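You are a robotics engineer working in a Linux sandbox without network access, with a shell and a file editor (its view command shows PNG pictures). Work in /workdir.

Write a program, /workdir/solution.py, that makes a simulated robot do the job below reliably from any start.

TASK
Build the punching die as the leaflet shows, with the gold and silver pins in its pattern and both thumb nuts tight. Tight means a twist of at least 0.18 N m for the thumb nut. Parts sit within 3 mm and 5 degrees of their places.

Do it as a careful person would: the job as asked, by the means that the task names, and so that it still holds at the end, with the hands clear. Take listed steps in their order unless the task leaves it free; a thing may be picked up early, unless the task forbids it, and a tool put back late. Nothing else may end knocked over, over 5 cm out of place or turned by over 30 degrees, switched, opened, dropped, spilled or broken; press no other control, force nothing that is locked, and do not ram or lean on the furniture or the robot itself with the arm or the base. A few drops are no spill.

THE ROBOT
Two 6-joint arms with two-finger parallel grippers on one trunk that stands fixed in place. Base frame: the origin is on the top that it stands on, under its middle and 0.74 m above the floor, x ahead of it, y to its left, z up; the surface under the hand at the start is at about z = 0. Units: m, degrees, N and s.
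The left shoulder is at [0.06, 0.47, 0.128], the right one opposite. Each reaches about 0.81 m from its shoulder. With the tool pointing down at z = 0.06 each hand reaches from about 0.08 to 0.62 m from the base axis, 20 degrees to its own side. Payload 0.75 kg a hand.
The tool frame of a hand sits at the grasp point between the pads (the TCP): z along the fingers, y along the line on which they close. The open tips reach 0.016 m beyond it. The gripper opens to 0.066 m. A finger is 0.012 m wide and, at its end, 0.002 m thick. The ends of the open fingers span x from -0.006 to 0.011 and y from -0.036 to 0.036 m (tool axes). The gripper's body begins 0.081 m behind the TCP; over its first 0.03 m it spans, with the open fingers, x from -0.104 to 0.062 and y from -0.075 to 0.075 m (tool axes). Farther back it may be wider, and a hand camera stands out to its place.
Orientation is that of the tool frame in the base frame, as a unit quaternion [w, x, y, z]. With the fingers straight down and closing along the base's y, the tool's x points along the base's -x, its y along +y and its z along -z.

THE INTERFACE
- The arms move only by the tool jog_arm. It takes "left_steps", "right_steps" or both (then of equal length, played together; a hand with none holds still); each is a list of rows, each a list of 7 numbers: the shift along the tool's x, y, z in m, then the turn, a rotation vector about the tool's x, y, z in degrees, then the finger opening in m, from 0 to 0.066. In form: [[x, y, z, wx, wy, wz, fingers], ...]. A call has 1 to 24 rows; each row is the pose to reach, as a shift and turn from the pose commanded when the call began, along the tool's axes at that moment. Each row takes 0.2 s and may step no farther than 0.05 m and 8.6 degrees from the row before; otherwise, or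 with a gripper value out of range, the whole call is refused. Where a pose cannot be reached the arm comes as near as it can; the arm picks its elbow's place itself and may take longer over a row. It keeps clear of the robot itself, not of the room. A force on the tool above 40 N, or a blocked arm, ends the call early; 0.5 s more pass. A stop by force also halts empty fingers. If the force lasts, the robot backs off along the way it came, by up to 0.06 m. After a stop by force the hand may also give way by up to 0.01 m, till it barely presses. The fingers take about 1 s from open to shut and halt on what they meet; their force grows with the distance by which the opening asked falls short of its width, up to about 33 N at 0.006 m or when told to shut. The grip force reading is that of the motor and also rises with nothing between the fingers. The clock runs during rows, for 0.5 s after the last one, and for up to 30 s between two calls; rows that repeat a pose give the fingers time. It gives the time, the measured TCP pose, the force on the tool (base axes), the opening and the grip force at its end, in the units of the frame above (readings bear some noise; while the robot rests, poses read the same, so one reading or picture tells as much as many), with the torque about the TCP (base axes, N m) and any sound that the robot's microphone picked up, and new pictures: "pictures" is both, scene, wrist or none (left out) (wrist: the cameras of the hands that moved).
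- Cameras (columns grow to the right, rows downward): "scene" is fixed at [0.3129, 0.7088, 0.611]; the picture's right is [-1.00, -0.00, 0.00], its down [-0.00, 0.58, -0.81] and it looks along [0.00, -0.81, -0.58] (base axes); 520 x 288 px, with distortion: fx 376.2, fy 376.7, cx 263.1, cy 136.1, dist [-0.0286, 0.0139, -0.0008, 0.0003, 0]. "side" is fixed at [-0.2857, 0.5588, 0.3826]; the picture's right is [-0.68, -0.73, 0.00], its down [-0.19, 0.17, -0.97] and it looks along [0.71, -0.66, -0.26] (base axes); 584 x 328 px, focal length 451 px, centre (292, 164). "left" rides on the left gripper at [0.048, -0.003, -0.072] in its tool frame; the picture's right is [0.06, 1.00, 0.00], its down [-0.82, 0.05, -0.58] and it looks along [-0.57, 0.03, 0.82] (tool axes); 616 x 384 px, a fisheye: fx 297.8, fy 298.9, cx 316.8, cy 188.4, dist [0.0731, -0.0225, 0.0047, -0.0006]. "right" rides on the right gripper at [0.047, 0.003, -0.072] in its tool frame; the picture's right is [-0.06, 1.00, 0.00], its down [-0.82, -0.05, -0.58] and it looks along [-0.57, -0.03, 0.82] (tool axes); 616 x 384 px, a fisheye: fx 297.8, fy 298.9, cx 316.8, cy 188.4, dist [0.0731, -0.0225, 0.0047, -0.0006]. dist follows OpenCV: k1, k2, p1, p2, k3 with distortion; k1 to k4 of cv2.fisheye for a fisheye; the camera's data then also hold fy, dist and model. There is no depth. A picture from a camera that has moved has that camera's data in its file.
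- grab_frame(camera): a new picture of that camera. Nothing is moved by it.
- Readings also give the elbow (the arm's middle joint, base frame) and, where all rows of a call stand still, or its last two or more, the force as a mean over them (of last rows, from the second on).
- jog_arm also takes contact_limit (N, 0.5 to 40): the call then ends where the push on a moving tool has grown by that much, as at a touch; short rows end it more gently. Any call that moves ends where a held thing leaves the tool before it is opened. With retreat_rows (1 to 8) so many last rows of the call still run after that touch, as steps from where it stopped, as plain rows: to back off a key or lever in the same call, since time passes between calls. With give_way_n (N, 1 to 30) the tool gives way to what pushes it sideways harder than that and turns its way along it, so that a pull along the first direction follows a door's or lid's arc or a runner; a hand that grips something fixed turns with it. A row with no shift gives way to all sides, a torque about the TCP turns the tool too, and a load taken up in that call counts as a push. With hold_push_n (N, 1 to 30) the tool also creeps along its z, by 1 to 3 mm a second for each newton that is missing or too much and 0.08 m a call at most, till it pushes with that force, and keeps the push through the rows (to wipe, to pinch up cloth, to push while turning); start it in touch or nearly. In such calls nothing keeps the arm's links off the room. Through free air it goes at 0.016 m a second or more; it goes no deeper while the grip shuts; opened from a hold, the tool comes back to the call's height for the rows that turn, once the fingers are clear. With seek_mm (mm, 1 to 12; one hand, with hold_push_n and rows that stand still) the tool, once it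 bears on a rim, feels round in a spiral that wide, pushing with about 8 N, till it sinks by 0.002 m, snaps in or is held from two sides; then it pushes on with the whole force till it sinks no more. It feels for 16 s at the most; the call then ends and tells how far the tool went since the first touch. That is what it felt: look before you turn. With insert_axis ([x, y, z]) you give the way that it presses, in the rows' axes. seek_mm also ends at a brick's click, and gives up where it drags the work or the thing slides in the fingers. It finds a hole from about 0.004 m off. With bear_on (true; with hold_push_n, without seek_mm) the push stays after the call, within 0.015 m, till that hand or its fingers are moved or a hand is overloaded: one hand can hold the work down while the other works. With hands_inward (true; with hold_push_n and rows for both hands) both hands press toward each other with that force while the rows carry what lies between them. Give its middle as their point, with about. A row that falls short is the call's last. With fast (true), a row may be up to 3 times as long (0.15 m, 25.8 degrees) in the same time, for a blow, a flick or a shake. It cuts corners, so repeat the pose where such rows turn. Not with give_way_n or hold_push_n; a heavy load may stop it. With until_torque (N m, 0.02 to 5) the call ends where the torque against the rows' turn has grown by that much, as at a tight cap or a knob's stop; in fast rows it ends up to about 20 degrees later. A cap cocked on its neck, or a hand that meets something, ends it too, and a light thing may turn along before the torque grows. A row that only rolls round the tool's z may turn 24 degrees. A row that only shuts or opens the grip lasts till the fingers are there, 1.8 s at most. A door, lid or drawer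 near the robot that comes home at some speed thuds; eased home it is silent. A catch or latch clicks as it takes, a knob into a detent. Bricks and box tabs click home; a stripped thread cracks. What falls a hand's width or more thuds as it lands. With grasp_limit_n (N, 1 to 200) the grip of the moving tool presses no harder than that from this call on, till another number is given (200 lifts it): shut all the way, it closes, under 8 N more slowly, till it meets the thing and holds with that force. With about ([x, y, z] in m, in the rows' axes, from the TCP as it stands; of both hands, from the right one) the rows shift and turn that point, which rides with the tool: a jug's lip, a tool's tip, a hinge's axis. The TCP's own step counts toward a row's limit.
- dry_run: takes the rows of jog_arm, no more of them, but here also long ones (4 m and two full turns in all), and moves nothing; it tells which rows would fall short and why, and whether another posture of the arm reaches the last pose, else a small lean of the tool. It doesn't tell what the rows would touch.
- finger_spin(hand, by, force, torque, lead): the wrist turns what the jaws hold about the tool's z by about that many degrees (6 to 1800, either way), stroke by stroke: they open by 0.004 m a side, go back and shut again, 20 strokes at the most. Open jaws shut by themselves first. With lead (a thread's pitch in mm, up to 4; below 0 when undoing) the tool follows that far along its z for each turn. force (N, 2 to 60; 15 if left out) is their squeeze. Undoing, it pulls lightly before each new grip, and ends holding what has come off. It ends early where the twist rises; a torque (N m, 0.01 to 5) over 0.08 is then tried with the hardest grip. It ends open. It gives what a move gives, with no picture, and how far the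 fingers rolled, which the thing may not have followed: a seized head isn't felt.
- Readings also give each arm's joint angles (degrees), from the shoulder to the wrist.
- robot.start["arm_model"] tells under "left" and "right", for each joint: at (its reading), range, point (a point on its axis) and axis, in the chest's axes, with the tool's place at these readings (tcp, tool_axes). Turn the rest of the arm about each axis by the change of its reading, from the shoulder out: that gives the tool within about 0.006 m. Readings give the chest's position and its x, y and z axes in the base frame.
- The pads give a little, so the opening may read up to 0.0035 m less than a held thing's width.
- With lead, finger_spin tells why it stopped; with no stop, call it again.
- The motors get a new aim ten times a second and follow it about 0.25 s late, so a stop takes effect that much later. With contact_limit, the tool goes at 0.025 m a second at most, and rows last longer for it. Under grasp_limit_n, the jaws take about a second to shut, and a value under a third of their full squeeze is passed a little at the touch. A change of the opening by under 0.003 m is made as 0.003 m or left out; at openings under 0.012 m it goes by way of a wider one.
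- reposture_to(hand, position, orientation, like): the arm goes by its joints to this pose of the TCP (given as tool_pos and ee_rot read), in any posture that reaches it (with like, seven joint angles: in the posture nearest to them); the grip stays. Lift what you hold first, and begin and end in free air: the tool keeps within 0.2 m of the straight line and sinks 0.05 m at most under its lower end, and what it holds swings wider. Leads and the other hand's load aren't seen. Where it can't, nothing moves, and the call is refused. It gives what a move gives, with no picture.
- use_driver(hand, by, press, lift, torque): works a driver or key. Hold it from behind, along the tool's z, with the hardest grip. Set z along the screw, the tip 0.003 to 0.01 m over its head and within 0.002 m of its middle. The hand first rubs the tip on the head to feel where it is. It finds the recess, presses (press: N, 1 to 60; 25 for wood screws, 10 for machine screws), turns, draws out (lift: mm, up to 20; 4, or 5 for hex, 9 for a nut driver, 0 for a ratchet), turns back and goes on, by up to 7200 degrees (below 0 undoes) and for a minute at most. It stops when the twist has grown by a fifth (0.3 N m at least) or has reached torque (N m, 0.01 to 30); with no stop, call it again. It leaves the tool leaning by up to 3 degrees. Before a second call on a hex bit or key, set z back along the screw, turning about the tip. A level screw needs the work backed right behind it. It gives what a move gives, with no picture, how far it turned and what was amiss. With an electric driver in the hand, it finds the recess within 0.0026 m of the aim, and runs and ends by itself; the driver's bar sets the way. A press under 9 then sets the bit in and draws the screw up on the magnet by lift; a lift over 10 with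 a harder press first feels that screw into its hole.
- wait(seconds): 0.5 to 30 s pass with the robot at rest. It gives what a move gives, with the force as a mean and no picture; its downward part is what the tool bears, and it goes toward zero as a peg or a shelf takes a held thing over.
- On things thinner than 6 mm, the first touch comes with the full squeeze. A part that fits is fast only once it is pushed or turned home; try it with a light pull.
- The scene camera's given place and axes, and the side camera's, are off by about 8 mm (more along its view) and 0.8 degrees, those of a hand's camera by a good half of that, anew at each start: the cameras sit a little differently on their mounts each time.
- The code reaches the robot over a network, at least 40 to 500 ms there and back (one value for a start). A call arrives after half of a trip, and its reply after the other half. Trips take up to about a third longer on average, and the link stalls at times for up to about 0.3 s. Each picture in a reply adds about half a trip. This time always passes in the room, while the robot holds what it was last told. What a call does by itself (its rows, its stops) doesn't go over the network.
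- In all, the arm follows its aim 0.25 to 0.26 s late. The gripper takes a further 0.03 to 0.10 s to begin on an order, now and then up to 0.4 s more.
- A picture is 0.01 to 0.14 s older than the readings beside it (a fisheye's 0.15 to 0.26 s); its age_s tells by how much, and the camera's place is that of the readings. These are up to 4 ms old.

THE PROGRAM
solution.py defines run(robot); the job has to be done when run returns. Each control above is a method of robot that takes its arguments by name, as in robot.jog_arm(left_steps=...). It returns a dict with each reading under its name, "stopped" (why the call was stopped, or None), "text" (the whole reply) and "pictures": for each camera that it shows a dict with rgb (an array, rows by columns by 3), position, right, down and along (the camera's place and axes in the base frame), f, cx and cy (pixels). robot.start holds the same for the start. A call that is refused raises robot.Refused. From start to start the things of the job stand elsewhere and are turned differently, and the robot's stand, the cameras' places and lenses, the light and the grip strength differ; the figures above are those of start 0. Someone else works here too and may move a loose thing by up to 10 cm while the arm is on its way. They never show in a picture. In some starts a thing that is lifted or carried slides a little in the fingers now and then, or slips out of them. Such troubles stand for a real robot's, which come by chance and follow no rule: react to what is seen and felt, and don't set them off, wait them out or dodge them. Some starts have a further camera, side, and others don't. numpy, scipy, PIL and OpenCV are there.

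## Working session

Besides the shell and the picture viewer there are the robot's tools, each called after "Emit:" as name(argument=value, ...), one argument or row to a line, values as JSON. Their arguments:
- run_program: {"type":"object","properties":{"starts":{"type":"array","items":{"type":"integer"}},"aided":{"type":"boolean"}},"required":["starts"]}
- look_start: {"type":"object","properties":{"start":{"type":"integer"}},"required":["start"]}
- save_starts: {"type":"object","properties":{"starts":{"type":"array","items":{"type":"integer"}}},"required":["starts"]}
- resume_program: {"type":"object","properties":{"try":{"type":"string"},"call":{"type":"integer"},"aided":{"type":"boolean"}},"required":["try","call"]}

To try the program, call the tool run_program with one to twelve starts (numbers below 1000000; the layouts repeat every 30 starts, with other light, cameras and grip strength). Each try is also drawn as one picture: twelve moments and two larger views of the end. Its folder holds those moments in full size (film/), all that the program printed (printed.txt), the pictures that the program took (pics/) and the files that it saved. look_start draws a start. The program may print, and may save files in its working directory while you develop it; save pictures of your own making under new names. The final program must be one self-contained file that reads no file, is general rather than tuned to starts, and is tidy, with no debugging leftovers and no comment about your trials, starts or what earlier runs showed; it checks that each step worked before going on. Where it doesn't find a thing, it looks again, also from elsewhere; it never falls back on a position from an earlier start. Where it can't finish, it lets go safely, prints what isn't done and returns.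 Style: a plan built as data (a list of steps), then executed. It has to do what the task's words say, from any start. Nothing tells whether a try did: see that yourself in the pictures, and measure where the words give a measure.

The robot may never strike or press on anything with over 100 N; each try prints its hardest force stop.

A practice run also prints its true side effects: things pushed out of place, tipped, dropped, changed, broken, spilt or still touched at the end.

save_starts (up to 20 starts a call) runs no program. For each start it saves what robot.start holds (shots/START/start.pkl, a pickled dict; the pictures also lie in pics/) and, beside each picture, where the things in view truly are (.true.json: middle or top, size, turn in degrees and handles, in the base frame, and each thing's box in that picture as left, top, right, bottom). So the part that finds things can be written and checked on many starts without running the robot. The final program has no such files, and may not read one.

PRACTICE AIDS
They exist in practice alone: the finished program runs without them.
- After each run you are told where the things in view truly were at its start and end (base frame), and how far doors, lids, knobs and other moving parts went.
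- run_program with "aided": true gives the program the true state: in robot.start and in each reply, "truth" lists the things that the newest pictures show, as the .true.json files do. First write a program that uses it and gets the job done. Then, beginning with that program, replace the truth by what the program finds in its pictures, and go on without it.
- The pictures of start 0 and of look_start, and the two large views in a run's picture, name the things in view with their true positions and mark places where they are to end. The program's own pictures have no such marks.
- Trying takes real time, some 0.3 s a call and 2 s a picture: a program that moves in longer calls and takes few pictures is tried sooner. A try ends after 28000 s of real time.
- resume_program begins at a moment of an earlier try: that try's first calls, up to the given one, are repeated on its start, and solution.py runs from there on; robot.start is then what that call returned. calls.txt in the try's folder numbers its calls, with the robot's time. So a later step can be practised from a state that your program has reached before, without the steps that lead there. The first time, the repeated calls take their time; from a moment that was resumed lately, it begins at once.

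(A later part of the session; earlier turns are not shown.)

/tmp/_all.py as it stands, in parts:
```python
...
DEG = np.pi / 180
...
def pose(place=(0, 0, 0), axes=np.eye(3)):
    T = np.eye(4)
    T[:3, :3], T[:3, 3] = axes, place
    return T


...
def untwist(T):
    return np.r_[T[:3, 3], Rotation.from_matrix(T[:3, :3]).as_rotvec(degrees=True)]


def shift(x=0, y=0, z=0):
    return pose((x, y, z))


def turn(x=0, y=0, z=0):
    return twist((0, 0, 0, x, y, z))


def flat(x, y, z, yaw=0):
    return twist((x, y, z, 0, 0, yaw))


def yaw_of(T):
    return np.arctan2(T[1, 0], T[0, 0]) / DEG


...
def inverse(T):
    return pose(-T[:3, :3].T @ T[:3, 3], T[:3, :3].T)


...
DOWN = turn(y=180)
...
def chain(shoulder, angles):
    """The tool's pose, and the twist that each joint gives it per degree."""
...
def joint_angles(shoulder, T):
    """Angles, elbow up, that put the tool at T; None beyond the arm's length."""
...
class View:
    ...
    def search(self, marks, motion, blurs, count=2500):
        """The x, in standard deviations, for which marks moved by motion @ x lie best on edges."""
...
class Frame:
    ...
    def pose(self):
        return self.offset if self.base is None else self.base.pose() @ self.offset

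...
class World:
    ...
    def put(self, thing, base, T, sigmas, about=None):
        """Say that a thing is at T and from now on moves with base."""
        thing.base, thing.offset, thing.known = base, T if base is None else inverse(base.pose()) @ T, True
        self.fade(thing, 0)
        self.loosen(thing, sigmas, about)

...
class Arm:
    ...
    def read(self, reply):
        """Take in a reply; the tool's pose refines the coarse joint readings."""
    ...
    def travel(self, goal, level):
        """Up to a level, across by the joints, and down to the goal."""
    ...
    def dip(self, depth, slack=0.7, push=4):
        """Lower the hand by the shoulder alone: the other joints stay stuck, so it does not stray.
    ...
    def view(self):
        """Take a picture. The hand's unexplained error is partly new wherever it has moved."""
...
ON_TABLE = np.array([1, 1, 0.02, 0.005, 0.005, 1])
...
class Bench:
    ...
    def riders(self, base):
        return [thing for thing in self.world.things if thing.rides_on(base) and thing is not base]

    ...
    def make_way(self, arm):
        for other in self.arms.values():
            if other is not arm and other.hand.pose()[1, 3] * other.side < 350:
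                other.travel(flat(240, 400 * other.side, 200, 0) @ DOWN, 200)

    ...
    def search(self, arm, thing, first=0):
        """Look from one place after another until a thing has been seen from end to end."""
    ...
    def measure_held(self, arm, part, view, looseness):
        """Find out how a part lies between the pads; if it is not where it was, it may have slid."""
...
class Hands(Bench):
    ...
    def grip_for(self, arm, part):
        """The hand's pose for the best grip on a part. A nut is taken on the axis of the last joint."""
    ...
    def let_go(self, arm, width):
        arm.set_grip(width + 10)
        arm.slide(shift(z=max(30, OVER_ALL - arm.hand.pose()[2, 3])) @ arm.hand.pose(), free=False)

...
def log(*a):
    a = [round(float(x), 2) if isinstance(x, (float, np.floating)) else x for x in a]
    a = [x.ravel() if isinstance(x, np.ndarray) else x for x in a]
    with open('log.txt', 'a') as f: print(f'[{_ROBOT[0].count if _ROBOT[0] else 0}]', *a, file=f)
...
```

View /workdir/v/m1.png

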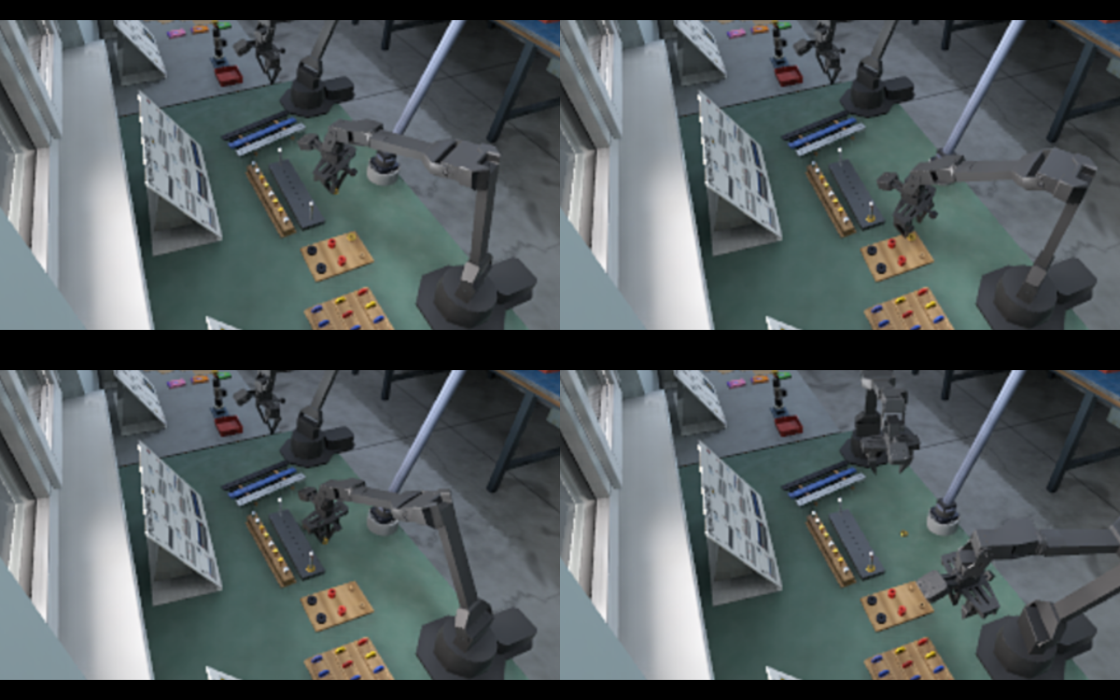

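```bash
cd /workdir && cat > exp/moved.py <<'E'

def experiment(job, robot):
    def tell(tag):
        r = robot.r.grab_frame(camera='scene')
        log('EXP', tag, [(t['centre']) for t in r.get('truth', []) if 'spacer' in t['name']])
    arm, right = job.arms['left'], job.arms['right']; part = job.riders(arm.hand)[0]
    job.measure_held(arm, part, arm.view(), (1, 0.2, 1, 0.5, 1.5, 0))
    arm.dip(part.pose()[2, 3] + 1.5, push=1)
    job.world.put(part, None, flat(*part.pose()[:2, 3], 0, yaw_of(part.pose())), ON_TABLE)
    job.let_go(arm, part.kind.width); tell('let go')
    job.make_way(right); tell('made way')
    hold = job.grip_for(right, part)
    for z in (200, 120, 70, 30):
        right.travel(shift(z=z) @ hold, 130); tell(f'right at {z}')
    right.travel(shift(z=120) @ hold, 130)
    def dry(T):
        q = joint_angles(right.joints.shoulder, T)
        m = untwist(inverse(chain(right.joints.shoulder, right.told)[0]) @ T)
        r = robot.r.dry_run(right_steps=[[*(m[:3] / 1000).tolist(), *m[3:].tolist(), 0.04]])
        return r['text']
    log('EXP text', dry(shift(120, 0, 20) @ turn(z=75) @ DOWN))
    log('EXP text', dry(shift(220, 0, 20) @ turn(z=75) @ DOWN))
    import re
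    for z in (20, 130):
      for bearing in (0, -45):
        for yaw in (0, 90, 180, 45):
          for lean in (0, 20):
            out = []
            for r in (80, 100, 120, 140, 160, 180):
                T = turn(z=bearing) @ shift(r, 0, z) @ turn(y=lean) @ turn(z=yaw) @ DOWN
                t = dry(T); m = re.search(r'short by ([\d.]+)', t)
                out.append(('B' if 'body' in t else 'J' if 'joint' in t and m else 'S' if m else '') + (m[1] if m else 'ok'))
            log('EXP', 'z', z, 'bearing', bearing, 'yaw', yaw, 'lean', lean, out)
E
./build.py exp 27/9 34 exp/moved.py
```

```text
resume 027_start9 call 83
```

Emit:
run_program(
  starts=[],
)

```text
refused: 1 to 12 whole numbers below 1000000
```

Emit:
resume_program(
  try="027_start9",
  call=83,
  aided=true,
)

```text
start 9: the program ran to its end; ended at 236 s after 214 calls; force stops 0; side effects: none; picture: runs/028_start9/film.png
truly, at the start (base frame, m): guide bar middle [0.279, -0.278, 0.019], turned 13.0 degrees; pin carrier middle [0.303, -0.383, 0.016], turned 13.0 degrees; pressure bar middle [0.291, -0.332, 0.016], turned 13.0 degrees; long punch pin middle [0.376, 0.061, 0.032], turned -87.0 degrees; short punch pin middle [0.374, 0.097, 0.03], turned -87.0 degrees; long punch pin middle [0.378, 0.025, 0.032], turned -87.0 degrees; short punch pin middle [0.379, -0.011, 0.03], turned -87.0 degrees; short punch pin middle [0.385, -0.118, 0.03], turned -87.0 degrees; long punch pin middle [0.381, -0.046, 0.032], turned -87.0 degrees; short punch pin middle [0.387, -0.154, 0.03], turned -87.0 degrees; long punch pin middle [0.383, -0.082, 0.032], turned -87.0 degrees; brass spacer middle [0.22, 0.259, 0.021], turned -90.0 degrees; urethane buffer middle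 [0.28, 0.258, 0.02], turned -90.0 degrees; brass spacer middle [0.22, 0.199, 0.021], turned -90.0 degrees; urethane buffer middle [0.28, 0.198, 0.02], turned -90.0 degrees; thumb nut middle [0.34, 0.258, 0.017], turned 90.0 degrees
truly, at the end (base frame, m): guide bar middle [0.279, -0.278, 0.019], turned 13.0 degrees; pin carrier middle [0.303, -0.383, 0.016], turned 13.0 degrees; pressure bar middle [0.291, -0.332, 0.016], turned 13.0 degrees; long punch pin middle [0.376, 0.061, 0.032], turned -87.0 degrees; short punch pin middle [0.374, 0.097, 0.03], turned -87.0 degrees; long punch pin middle [0.378, 0.025, 0.032], turned -87.0 degrees; short punch pin middle [0.379, -0.011, 0.03], turned -87.0 degrees; short punch pin middle [0.385, -0.118, 0.03], turned -87.0 degrees; long punch pin middle [0.381, -0.046, 0.032], turned -87.0 degrees; short punch pin middle [0.387, -0.154, 0.03], turned -87.0 degrees; long punch pin middle [0.383, -0.082, 0.032], turned -87.0 degrees; brass spacer middle [0.297, 0.097, 0.021], turned -92.0 degrees; urethane buffer middle [0.28, 0.259, 0.02], turned -90.0 degrees; brass spacer middle [0.134, -0.009, 0.003], turned -105.0 degrees; urethane buffer middle [0.28, 0.199, 0.02], turned -90.0 degrees; thumb nut middle [0.34, 0.258, 0.017], turned 90.0 degrees
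```

```bash
cd /workdir && grep -v "TEXT dry_run\|TEXT grab" runs/028_start9/log.txt | grep -v "^\[[0-9]*\]  *\(dip\|fit\|held\)" | cut -c1-330 | tr -d "'" | head -60
```

```text
[90] EXP let go [[0.297, 0.097, 0.021], [0.209, 0.001, 0.003]]
[92] EXP made way [[0.297, 0.097, 0.021], [0.209, 0.001, 0.003]]
[92] choose 0.42 16.66 [73.29 34.91 79.62 -0.6  63.53 12.5 ]
[93] EXP right at 200 [[0.297, 0.097, 0.021], [0.209, 0.001, 0.003]]
[94] EXP right at 120 [[0.297, 0.097, 0.021], [0.209, 0.001, 0.003]]
[95] EXP right at 70 [[0.297, 0.097, 0.021], [0.209, 0.001, 0.003]]
[96] EXP right at 30 [[0.297, 0.097, 0.021], [0.134, -0.009, 0.003]]
[97] EXP text right hand would fall short: row 1 (row 1: the arm would meet the robots body; short by 0.098 m and 9.0 degrees; no clear posture reaches the last pose from here; it does with the tool turned by [4.0, 14.0, 0.0] degrees about the base axes)
[97] EXP text every row is in reach
[97] EXP z 20 bearing 0 yaw 0 lean 0 [B0.141, B0.124, B0.104, B0.079, B0.038, ok]
[97] EXP z 20 bearing 0 yaw 0 lean 20 [B0.088, B0.009, ok, ok, ok, ok]
[97] EXP z 20 bearing 0 yaw 90 lean 0 [B0.136, B0.118, B0.097, B0.072, B0.034, ok]
[97] EXP z 20 bearing 0 yaw 90 lean 20 [B0.068, ok, ok, ok, ok, ok]
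[97] EXP z 20 bearing 0 yaw 180 lean 0 [B0.133, B0.112, B0.09, B0.063, B0.025, ok]
[97] EXP z 20 bearing 0 yaw 180 lean 20 [B0.043, ok, ok, ok, ok, ok]
[97] EXP z 20 bearing 0 yaw 45 lean 0 [B0.139, B0.12, B0.1, B0.076, B0.037, ok]
[97] EXP z 20 bearing 0 yaw 45 lean 20 [B0.078, B0.007, ok, ok, ok, ok]
[97] EXP z 20 bearing -45 yaw 0 lean 0 [B0.167, B0.157, B0.146, B0.133, B0.112, B0.077]
[97] EXP z 20 bearing -45 yaw 0 lean 20 [B0.101, B0.062, B0.015, ok, ok, ok]
[97] EXP z 20 bearing -45 yaw 90 lean 0 [B0.163, B0.151, B0.139, B0.125, B0.103, B0.065]
[97] EXP z 20 bearing -45 yaw 90 lean 20 [B0.117, B0.086, B0.025, ok, ok, ok]
[97] EXP z 20 bearing -45 yaw 180 lean 0 [B0.16, B0.148, B0.136, B0.118, B0.091, B0.051]
[97] EXP z 20 bearing -45 yaw 180 lean 20 [B0.132, B0.1, B0.037, ok, ok, ok]
[97] EXP z 20 bearing -45 yaw 45 lean 0 [B0.165, B0.155, B0.143, B0.131, B0.108, B0.065]
[97] EXP z 20 bearing -45 yaw 45 lean 20 [B0.11, B0.072, B0.021, ok, ok, ok]
[97] EXP z 130 bearing 0 yaw 0 lean 0 [B0.098, B0.079, B0.058, B0.038, B0.015, ok]
[97] EXP z 130 bearing 0 yaw 0 lean 20 [B0.061, B0.006, ok, ok, ok, ok]
[97] EXP z 130 bearing 0 yaw 90 lean 0 [B0.096, B0.076, B0.055, B0.035, B0.013, ok]
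[97] EXP z 130 bearing 0 yaw 90 lean 20 [B0.047, ok, ok, ok, ok, ok]
[97] EXP z 130 bearing 0 yaw 180 lean 0 [B0.093, B0.072, B0.051, B0.03, B0.01, ok]
[97] EXP z 130 bearing 0 yaw 180 lean 20 [B0.03, ok, ok, ok, ok, ok]
[97] EXP z 130 bearing 0 yaw 45 lean 0 [B0.097, B0.077, B0.057, B0.036, B0.014, ok]
[97] EXP z 130 bearing 0 yaw 45 lean 20 [B0.055, B0.005, ok, ok, ok, ok]
[97] EXP z 130 bearing -45 yaw 0 lean 0 [B0.13, B0.121, B0.112, B0.101, B0.085, B0.059]
[97] EXP z 130 bearing -45 yaw 0 lean 20 [B0.078, B0.048, B0.012, ok, ok, ok]
[97] EXP z 130 bearing -45 yaw 90 lean 0 [B0.127, B0.117, B0.107, B0.095, B0.078, B0.05]
[97] EXP z 130 bearing -45 yaw 90 lean 20 [B0.09, B0.064, B0.022, ok, ok, ok]
[97] EXP z 130 bearing -45 yaw 180 lean 0 [B0.125, B0.114, B0.104, B0.09, B0.07, B0.04]
[97] EXP z 130 bearing -45 yaw 180 lean 20 [B0.103, B0.077, B0.028, ok, ok, ok]
[97] EXP z 130 bearing -45 yaw 45 lean 0 [B0.129, B0.12, B0.109, B0.099, B0.083, B0.05]
[97] EXP z 130 bearing -45 yaw 45 lean 20 [B0.087, B0.055, B0.015, ok, ok, ok]
```

```bash
cd /workdir && cat > exp/mast.py <<'E'

def experiment(job, robot):
    right = job.arms['right']
    job.make_way(None)
    for arm in (right, job.arms['left']):
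      def ok(T):
        m = untwist(inverse(chain(arm.joints.shoulder, arm.told)[0]) @ T)
        t = robot.r.dry_run(**{arm.name + '_steps': [[*(m[:3] / 1000).tolist(), *m[3:].tolist(), 0.05]]})['text']
        return 'no clear posture' not in t
      for z, lean, yaw in ((20, 0, 0), (20, 0, 90), (130, 0, 0), (260, 0, 0), (20, 15, 180), (20, 28, 180), (130, 28, 180), (20, 28, 90))[:8 if arm is right else 1]:
        out = []
        for bearing in (-20, 0, 20, 40, 60, 80):
            lo, hi = 60, 260
            for _ in range(6):
                r = (lo + hi) / 2
                T = turn(z=bearing * arm.side) @ shift(r, 0, z) @ turn(y=lean) @ turn(z=-yaw * arm.side) @ DOWN
                lo, hi = (lo, r) if ok(T) else (r, hi)
            out.append(round(hi))
        log('EXP', arm.name, 'z', z, 'lean', lean, 'yaw', yaw, out, 'wrist', np.round(np.array(out) + 200 * np.sin(lean * DEG)))
E
./build.py exp 27/9 34 exp/mast.py
```

```text
resume 027_start9 call 83
```

Emit:
resume_program(
  try="027_start9",
  call=83,
)

```text
start 9: the program ran to its end; ended at 233 s after 326 calls; force stops 0; side effects: die spacer1 is still touched; picture: runs/029_start9/film.png
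truly, at the start (base frame, m): guide bar middle [0.279, -0.278, 0.019], turned 13.0 degrees; pin carrier middle [0.303, -0.383, 0.016], turned 13.0 degrees; pressure bar middle [0.291, -0.332, 0.016], turned 13.0 degrees; long punch pin middle [0.376, 0.061, 0.032], turned -87.0 degrees; short punch pin middle [0.374, 0.097, 0.03], turned -87.0 degrees; long punch pin middle [0.378, 0.025, 0.032], turned -87.0 degrees; short punch pin middle [0.379, -0.011, 0.03], turned -87.0 degrees; short punch pin middle [0.385, -0.118, 0.03], turned -87.0 degrees; long punch pin middle [0.381, -0.046, 0.032], turned -87.0 degrees; short punch pin middle [0.387, -0.154, 0.03], turned -87.0 degrees; long punch pin middle [0.383, -0.082, 0.032], turned -87.0 degrees; brass spacer middle [0.22, 0.259, 0.021], turned -90.0 degrees; urethane buffer middle [0.28, 0.258, 0.02], turned -90.0 degrees; brass spacer middle [0.22, 0.199, 0.021], turned -90.0 degrees; urethane buffer middle [0.28, 0.198, 0.02], turned -90.0 degrees; thumb nut middle [0.34, 0.258, 0.017], turned 90.0 degrees
truly, at the end (base frame, m): guide bar middle [0.279, -0.278, 0.019], turned 13.0 degrees; pin carrier middle [0.303, -0.383, 0.016], turned 13.0 degrees; pressure bar middle [0.291, -0.332, 0.016], turned 13.0 degrees; long punch pin middle [0.376, 0.061, 0.032], turned -87.0 degrees; short punch pin middle [0.374, 0.097, 0.03], turned -87.0 degrees; long punch pin middle [0.378, 0.025, 0.032], turned -87.0 degrees; short punch pin middle [0.379, -0.011, 0.03], turned -87.0 degrees; long punch pin middle [0.381, -0.046, 0.032], turned -87.0 degrees; short punch pin middle [0.387, -0.154, 0.03], turned -87.0 degrees; brass spacer middle [0.297, 0.097, 0.021], turned -92.0 degrees; urethane buffer middle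 [0.28, 0.259, 0.02], turned -90.0 degrees; brass spacer middle [0.233, 0.404, 0.19], turned -31.0 degrees; urethane buffer middle [0.28, 0.199, 0.02], turned -90.0 degrees; thumb nut middle [0.34, 0.258, 0.017], turned 90.0 degrees; thumb nut middle [0.34, 0.198, 0.017], turned 90.0 degrees; binding disc middle [0.276, 0.401, 0.026], turned -90.0 degrees
```

```bash
cd /workdir && grep EXP runs/029_start9/log.txt | cut -c1-200; cat > tools/summ.py <<'E'
#!/usr/bin/env python3
"""summ.py RUN : per-start statistics from the logs"""
import sys,glob,re,numpy as np
for d in sorted(glob.glob(f'/workdir/runs/{int(sys.argv[1]):03d}_start*'),key=lambda d:int(d.split('start')[1])):
    L=open(d+'/log.txt').read().split('\n');tries=[];work=[];mo=[];pk=[];seat=[];kind=''
    for l in L:
        w=l.replace('[',' ').replace(']',' ').split()
        if len(w)<2: continue
        if w[1]=='thread': kind=w[2][:2]
        if w[1]=='dipped' and int(w[2])>0: tries.append(kind+w[2])
        if w[1]=='worked': work.append(f"{kind}{w[2]}")
        if w[1]=='mounted': mo.append((float(w[2]),float(w[5]),kind))
        if w[1]=='seated' and float(w[2])>4: seat.append(f'{kind}{float(w[2]):.1f}')
        if w[1]=='stroke':
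            t=[float(x) for x in w[2:w.index('w')]]
            if t and max(t)>.2: pk.append(f'{hand[0]}{max(t):.2f}@{z:.1f}')
        if w[1]=='nut': hand=w[3];z=float(w[4])
    rep=[w for a,w in zip(work,work[1:]) if a==w]
    print(d.split('start')[1],'retries',*tries,'| work',*rep,'| seat',*seat,'| mount',min(mo)[::2] if mo else '',max(mo,key=lambda m:m[1])[1:] if mo else '','| nuts',*pk)
E
chmod +x tools/summ.py; tools/summ.py 27
```

```text
[85] EXP right z 20 lean 0 yaw 0 [198, 169, 166, 185, 241, 260] wrist [198. 169. 166. 185. 241. 260.]
[85] EXP right z 20 lean 0 yaw 90 [198, 169, 166, 185, 241, 260] wrist [198. 169. 166. 185. 241. 260.]
[85] EXP right z 130 lean 0 yaw 0 [198, 169, 166, 185, 241, 260] wrist [198. 169. 166. 185. 241. 260.]
[85] EXP right z 260 lean 0 yaw 0 [260, 169, 166, 185, 241, 260] wrist [260. 169. 166. 185. 241. 260.]
[85] EXP right z 20 lean 15 yaw 180 [148, 116, 116, 135, 188, 260] wrist [200. 168. 168. 187. 240. 312.]
[85] EXP right z 20 lean 28 yaw 180 [107, 76, 72, 94, 148, 260] wrist [201. 170. 166. 188. 242. 354.]
[85] EXP right z 130 lean 28 yaw 180 [260, 76, 72, 94, 148, 260] wrist [354. 170. 166. 188. 242. 354.]
[85] EXP right z 20 lean 28 yaw 90 [104, 91, 91, 91, 148, 260] wrist [198. 185. 185. 185. 242. 354.]
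[85] EXP left z 20 lean 0 yaw 0 [198, 169, 166, 185, 241, 260] wrist [198. 169. 166. 185. 241. 260.]
1 retries pr1 pr2 | work | seat go4.5 | mount (0.58, 'go') (1.7, 'si') | nuts
2 retries gu1 pr1 | work | seat | mount (0.51, 'bu') (2.18, 'go') | nuts l0.31@82.5 r0.33@83.2 l0.27@82.1 l0.33@82.0
5 retries pr1 pr2 pr3 pr4 pr5 pr6 | work | seat | mount (0.6, 'si') (1.78, 'go') | nuts l0.32@82.5 r0.29@83.3 r0.36@82.8 l0.34@82.2
6 retries pr1 | work pi81 | seat | mount (0.64, 'bu') (2.55, 'go') | nuts l0.36@82.5 r0.25@83.0 r0.45@82.5 l0.34@82.5
7 retries pr1 pr2 | work gu81 | seat | mount (0.59, 'si') (1.47, 'si') | nuts l0.30@82.3 r0.39@83.4 l0.46@81.7
8 retries pr1 pr2 | work | seat | mount (0.67, 'bu') (2.54, 'go') | nuts l0.31@82.3 r0.33@83.5 l0.37@82.3
9 retries | work | seat | mount (0.76, 'sp') (-0.17, 'sp') | nuts
11 retries pr1 pr2 pr3 pr4 pr5 pr6 | work pr81 | seat | mount (0.5, 'bu') (2.41, 'go') | nuts l0.32@82.2 r0.26@83.4 r0.43@82.8 l0.31@82.3
12 retries pr1 pr2 | work | seat | mount (0.58, 'si') (1.58, 'go') | nuts l0.30@83.0 r0.30@83.3 l0.32@82.4
13 retries pr1 pr2 | work | seat | mount (0.49, 'bu') (1.7, 'th') | nuts l0.31@82.3 r0.31@83.5 l0.36@82.7
```

```bash
cd /workdir && for s in 1 2 5 7 11 12; do awk '/pick pressure/{f=1} /STEP/{f=0} f&&/dipped|closed in|  held|worked/' runs/027_start$s/log.txt | tr -s ' ' | sed -e 's/^\[[0-9]*\] //' -e 's/\(held \[[^]]*\]\).*/\1/' | tr '\n' ' ' | sed -e 's/dipped/\n  dipped/g' | cut -c1-230; echo; echo; done
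```

```text
closed in [ 0.86 -0.12 0.58 -0.24 -0.19 0.17] held [-1.09 -0.15 -2. ] held [-0.94 -0.15 -1.16] held [-0.59 -0.27 -0.55] 
  dipped 0 [ 0.2 0.67 0.6 0.2 0.36 -0.19] held [-0.48 -0.45 -0. ] held [-0.18 -0.36 -0.2 ] 
  dipped 1 [-0.62 0.71 -0.86 -0.62 1.2 -0.22] held [-0.29 -0.5 0.03] held [-0.07 -0.39 -0.1 ] 
  dipped 2 [-2.42 -0.19 -5.83 -2.42 -0.3 -5.73] held [ 0.07 -0.4 -0.13] worked 81 [0 0] [-0.28 74.99 -0.28 73.42] 


closed in [ 1.03 -0.45 0.41 0.08 0.23 0.05] held [-0.97 0.04 -1.29] held [-0.41 -0.09 -2. ] held [ 0.2 -0.16 -1.72] 
  dipped 0 [ 0.27 0.44 -0.78 0.27 0.06 -0.14] held [ 0.73 -0.1 -2.21] held [ 0.98 -0.17 -1.86] 
  dipped 1 [-0.99 0.17 -5.12 -0.99 0.14 -4.69] held [ 1.13 -0.17 -1.78] worked 81 [0 0] [-0.08 77.07 0.01 73.49] 


closed in [ 1.33 -0.75 0.86 0.44 0.47 -0.11] held [-1.55 0.01 -2.03] held [-1.47 -0.17 -2.66] held [-1.26 -0.2 -2.32] 
  dipped 0 [ 0.03 0.29 0.23 0.03 0.54 -0.18] held [-1.3 -0.2 -2.73] held [-1.15 -0.22 -2.54] 
  dipped 1 [-0.55 0.78 -0.53 -0.54 0.87 -0.88] held [-1.2 -0.21 -2.94] held [-1.01 -0.25 -2.8 ] 
  dipped 2 [-0.94 0.12 -0.37 -0.94 0.17 -0.5 ] held [-0.95 -0.25 -3.15] held [-0.81 -0.29 -3.07] 
  dipped 3 [ 1.17 0.03 0.11 1.17 0.36 -0.1 ] held [-0.73 -0.25 -3.42] held [-0.72 -0.29 -3.26] 
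  dipped 4 [ 0.4 1.23 -0.58 0.4 0.98 -0.74] held [-0.77 -0.28 -3.58] held [-0.72 -0.29 -3.43] 
  dipped 5 [-0.58 -0.13 -0.64 -0.58 -0.21 -0.56] held [-0.67 -0.29 -3.81] held [-0.39 -0.34 -3.67] 
  dipped 6 [-2.69 -1.19 -8.27 -2.68 0.22 -7.06] held [-0.31 -0.29 -3.48] worked 81 [0 0] [ 0.57 74.69 -1.3 74. ] 


closed in [ 1.03 0.08 -0.27 0.03 0.18 -0.26] held [-1.25 -0.05 -0.7 ] held [-0.96 -0.19 -1.36] held [-0.71 -0.29 -1.03] 
  dipped 0 [ 0.18 0.05 -0.55 0.18 -0.62 -0.99] held [-0.64 -0.24 -1.39] held [-0.48 -0.31 -1.1 ] 
  dipped 1 [-1.66 1.3 -1.3 -1.66 0.95 -1.21] held [-0.43 -0.29 -1.32] held [-0.34 -0.33 -1.07] 
  dipped 2 [-3.21 -0.08 -6.62 -3.21 -0.25 -8.18] held [-0.32 -0.32 -0.97] worked 81 [0 0] [ 0.22 74.43 0.25 74.22] 


closed in [ 1.28 0.12 0.76 -0.27 0.22 0.15] held [-1.58 -0.06 -1.83] held [-0.83 -0.1 -2.57] held [-0.38 -0.11 -2.57] 
  dipped 0 [-0.25 -0.05 -0. -0.25 -0.31 1.56] held [ 0.14 -0.12 -2.79] held [ 0.43 -0.13 -2.8 ] 
  dipped 1 [ 1.09 -1.96 0.44 1.1 -0.8 1.39] held [ 0.7 -0.15 -3. ] held [ 0.89 -0.12 -3.07] 
  dipped 2 [ 1.39 -0.71 0.29 1.39 0.23 1.25] held [ 0.96 -0.14 -3.2 ] held [ 1.1 -0.13 -3.19] 
  dipped 3 [-0. -0.51 0.27 -0. -0.58 1.23] held [ 1.21 -0.14 -3.28] held [ 1.26 -0.14 -3.3 ] 
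  dipped 4 [ 0.76 -2.73 0.38 0.76 -1.83 1.04] held [ 1.38 -0.14 -3.39] held [ 1.42 -0.14 -3.35] 
  dipped 5 [ 2.32 -0.42 -0.93 2.32 -0.69 -1.23] held [ 1.35 -0.12 -3.44] held [ 1.33 -0.13 -3.32] 
  dipped 6 [ 2.58 0.15 -9.49 2.58 0.3 -8.02] held [ 1.37 -0.15 -3.26] worked 81 [0 0] [-1.38 80.92 -0.31 73.75] held [ 1.41 -0.14 -3.12] worked 81 [0 0] [-1.2 77.73 -0.61 74.11] 


closed in [ 0.71 -0.69 0.19 -0.2 0.14 0.41] held [-0.86 -0.1 -1.62] held [-0.61 -0.16 -2.35] held [-0.12 -0.18 -2.32] 
  dipped 0 [-0.27 -0.37 -0.76 -0.27 -0.29 -0.3 ] held [ 0.13 -0.17 -2.63] held [ 0.5 -0.2 -2.58] 
  dipped 1 [-0.16 -0.66 -0.87 -0.16 -0.06 -0.88] held [ 0.62 -0.18 -2.81] held [ 0.93 -0.22 -2.72] 
  dipped 2 [ 2.64 -0.09 -3.78 2.64 0.58 -4.03] held [ 1.02 -0.2 -2.65] worked 81 [0 0] [ 0.51 73.92 0.77 74.81] 
```

```bash
cd /workdir && wc -l src/*.py && cat src/a_geom.py && cat src/d_kit.py
```

```text
  110 src/a_geom.py
  223 src/b_shape.py
  238 src/c_map.py
   61 src/d_kit.py
  235 src/e_arm.py
  545 src/f_job.py
   75 src/z_dev.py
 1487 total
"""Build the punching die of the leaflet with two soft arms and their hand cameras.

Lengths are in mm and angles in degrees; only the calls to the robot use metres.
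A pose is a 4 x 4 matrix, a twist is a small shift followed by a rotation vector.
"""
import cv2
import numpy as np
from scipy.spatial.transform import Rotation

DEG = np.pi / 180


class Trouble(Exception):
    """A step cannot be finished."""


# ---------------------------------------------------------------- poses

def pose(place=(0, 0, 0), axes=np.eye(3)):
    T = np.eye(4)
    T[:3, :3], T[:3, 3] = axes, place
    return T


def twist(x):
    return pose(x[:3], cv2.Rodrigues(np.asarray(x[3:], float) * DEG)[0])


def untwist(T):
    return np.r_[T[:3, 3], Rotation.from_matrix(T[:3, :3]).as_rotvec(degrees=True)]


def shift(x=0, y=0, z=0):
    return pose((x, y, z))


def turn(x=0, y=0, z=0):
    return twist((0, 0, 0, x, y, z))


def flat(x, y, z, yaw=0):
    return twist((x, y, z, 0, 0, yaw))


def yaw_of(T):
    return np.arctan2(T[1, 0], T[0, 0]) / DEG


def lean_of(T):
    return np.arccos(np.clip(T[2, 2], -1, 1)) / DEG


def inverse(T):
    return pose(-T[:3, :3].T @ T[:3, 3], T[:3, :3].T)


def carry(T, points):
    return np.asarray(points, float) @ T[:3, :3].T + T[:3, 3]


def adjoint(T):
    """Matrix that takes a twist of frame T to the same motion in T's parent frame."""
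    A = np.zeros((6, 6))
    A[:3, :3] = A[3:, 3:] = T[:3, :3]
    A[:3, 3:] = np.cross(T[:3, 3], T[:3, :3].T).T * DEG
    return A


def between(start, end, part):
    axes = (start @ twist(untwist(inverse(start) @ end) * part))[:3, :3]
    return pose(start[:3, 3] + (end[:3, 3] - start[:3, 3]) * part, axes)


DOWN = turn(y=180)


# ---------------------------------------------------------------- the arm's links

UPPER_ARM, FOREARM, WRIST_TO_TOOL = np.array([59.55, 0, 300]), 300, 200
LINKS = ((shift(), 2), (shift(), 1), (shift(*UPPER_ARM) @ turn(y=-90), 1),
         (shift(x=FOREARM), 0), (shift(), 1), (shift(), 0))
FLANGE = shift(x=WRIST_TO_TOOL) @ turn(y=90)
JOINT_RANGE = np.array([[-170, -100, 18, -170, 8, -168], [170, 68, 172, 170, 122, 168]])


def chain(shoulder, angles):
    """The tool's pose, and the twist that each joint gives it per degree."""
    T, twists = shift(*shoulder), []
    for (link, axis), angle in zip(LINKS, angles):
        T = T @ link @ turn(*np.eye(3)[axis] * angle)
        twists.append(np.r_[np.cross(T[:3, 3], T[:3, axis]) * DEG, T[:3, axis]])
    return T @ FLANGE, np.array(twists).T


def joint_angles(shoulder, T):
    """Angles, elbow up, that put the tool at T; None beyond the arm's length."""
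    wrist = T[:3, 3] - T[:3, 2] * WRIST_TO_TOOL - shoulder
    upper, span = np.linalg.norm(UPPER_ARM), np.linalg.norm(wrist)
    if not 100 < span < upper + FOREARM:
        return None
    bend = np.arccos((span ** 2 - upper ** 2 - FOREARM ** 2) / (2 * upper * FOREARM)) / DEG
    rise = np.arccos((span ** 2 + upper ** 2 - FOREARM ** 2) / (2 * upper * span)) / DEG
    crank = np.arctan2(UPPER_ARM[0], UPPER_ARM[2]) / DEG
    yaw = np.arctan2(wrist[1], wrist[0]) / DEG
    lift = np.arccos(wrist[2] / span) / DEG - rise - crank
    forearm = turn(z=yaw) @ turn(y=lift + bend + crank - 90)
    rest = (inverse(forearm) @ T @ inverse(FLANGE))[:3, :3]
    return np.r_[yaw, lift, bend + crank, Rotation.from_matrix(rest).as_euler('XYX', degrees=True)]


# ---------------------------------------------------------------- the kit

class Kind:
    """Shape, outer size and colour of a kind of thing.

    tips is how high over its underside the fingertips take it; its feet have to meet a post or a hole.
    """

    def __init__(self, name, shape, size, colour, tips=0):
        self.name, self.shape, self.colour, self.tips = name, shape, colour, tips
        self.length, self.width, self.height = size
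        self.round = self.length == self.width
        self.play = 0.6 if self.width < 15 else 1 if self.round else 1.4
        self.headings = range(0, 360, 15 if self.round else 180)
        self.feet = np.array([(x, 0, 0) for x in ((0,) if self.round else POSTS.values())])

    def fits(self, opening):
        """Whether shut fingers that read this opening can be holding such a thing."""
        return abs(opening - self.width + 1) < 3


POSTS = {'left': 121.9, 'right': -121.9}          # along the die, whose x points to the robot's left
POST_TOP, POST_STEP, PITCH = 92, 81, 1.25         # the threaded end is thinner than the post below the step
PIN_HOLES = (3.5 - np.arange(8)) * 25.4
RACK_HOLES = (3.5 - np.arange(8)) * 36


def ring_kind(name, radius, bore, height, chamfer, colour, tips, hub=0):
    shape = Shape(cylinders=[(0, 0, radius, hub, height, chamfer, chamfer)], rims=[(0, 0, bore, height - chamfer)])
    return Kind(name, shape, (2 * radius, 2 * radius, height), colour, tips)


def bar_kind(name, width, height, post_hole, pin_hole, colour, tips):
    holes = [(x, 0, post_hole, height) for x in POSTS.values()]
    holes += [(x, 0, pin_hole, height) for x in PIN_HOLES if pin_hole]
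    shape = Shape([(273.8, width, 0, height)], **{'rims' if colour == 'black' else 'holes': holes})
    return Kind(name, shape, (273.8, width, height), colour, tips)


def pin_kind(name, length, colour):
    shape = Shape(cylinders=[(0, 0, 3, 0, length - 10, 0.6, 0), (0, 0, 6.4, length - 10, length, 0, 0.6)])
    return Kind(name, shape, (12.8, 12.8, length), colour, length - 8)


DIE = Kind('die', Shape([(283.8, 72, 0, 18)], [(x, 0, 4, 18, POST_TOP, 0, 1) for x in POSTS.values()],
                        [(x, 0, 3.1, 18) for x in PIN_HOLES]), (284, 72, 18), 'grey')
TRAY = Kind('tray', Shape([(168, 108, 0, 10)]), (168, 108, 10), 'wood')
RACK = Kind('rack', Shape([(290, 48, 0, 6), (290, 32, 6, 30)]), (290, 48, 15), 'wood')
GUIDE_BAR = bar_kind('guide bar', 30, 14, 4.3, 3.3, 'light', -2)
PIN_CARRIER = bar_kind('pin carrier', 26, 8, 4.2, 3.1, 'black', -5)
PRESSURE_BAR = bar_kind('pressure bar', 24.2, 8, 4.5, 0, 'blue', -5)
SPACER = ring_kind('spacer', 12.55, 4.6, 5, 0.65, 'wood', 0.6)
BUFFER = ring_kind('buffer', 10.55, 4.55, 20, 1, 'red', 9)
NUT = ring_kind('thumb nut', 13.8, 4.2, 14, 0, 'black', 5, hub=4.3)
GOLD_PIN, SILVER_PIN = pin_kind('gold pin', 51, 'wood'), pin_kind('silver pin', 47, 'grey')
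BARS, PINS = (GUIDE_BAR, PIN_CARRIER, PRESSURE_BAR), (GOLD_PIN, SILVER_PIN)
RAIL_TOP, RACK_FLOOR = 12, 6
ON_TRAY = [(kind, shift(x, y, z)) for kind, x, z in ((SPACER, -60, 18), (BUFFER, 0, 10), (NUT, 60, 10))
           for y in (30, -30)]
```

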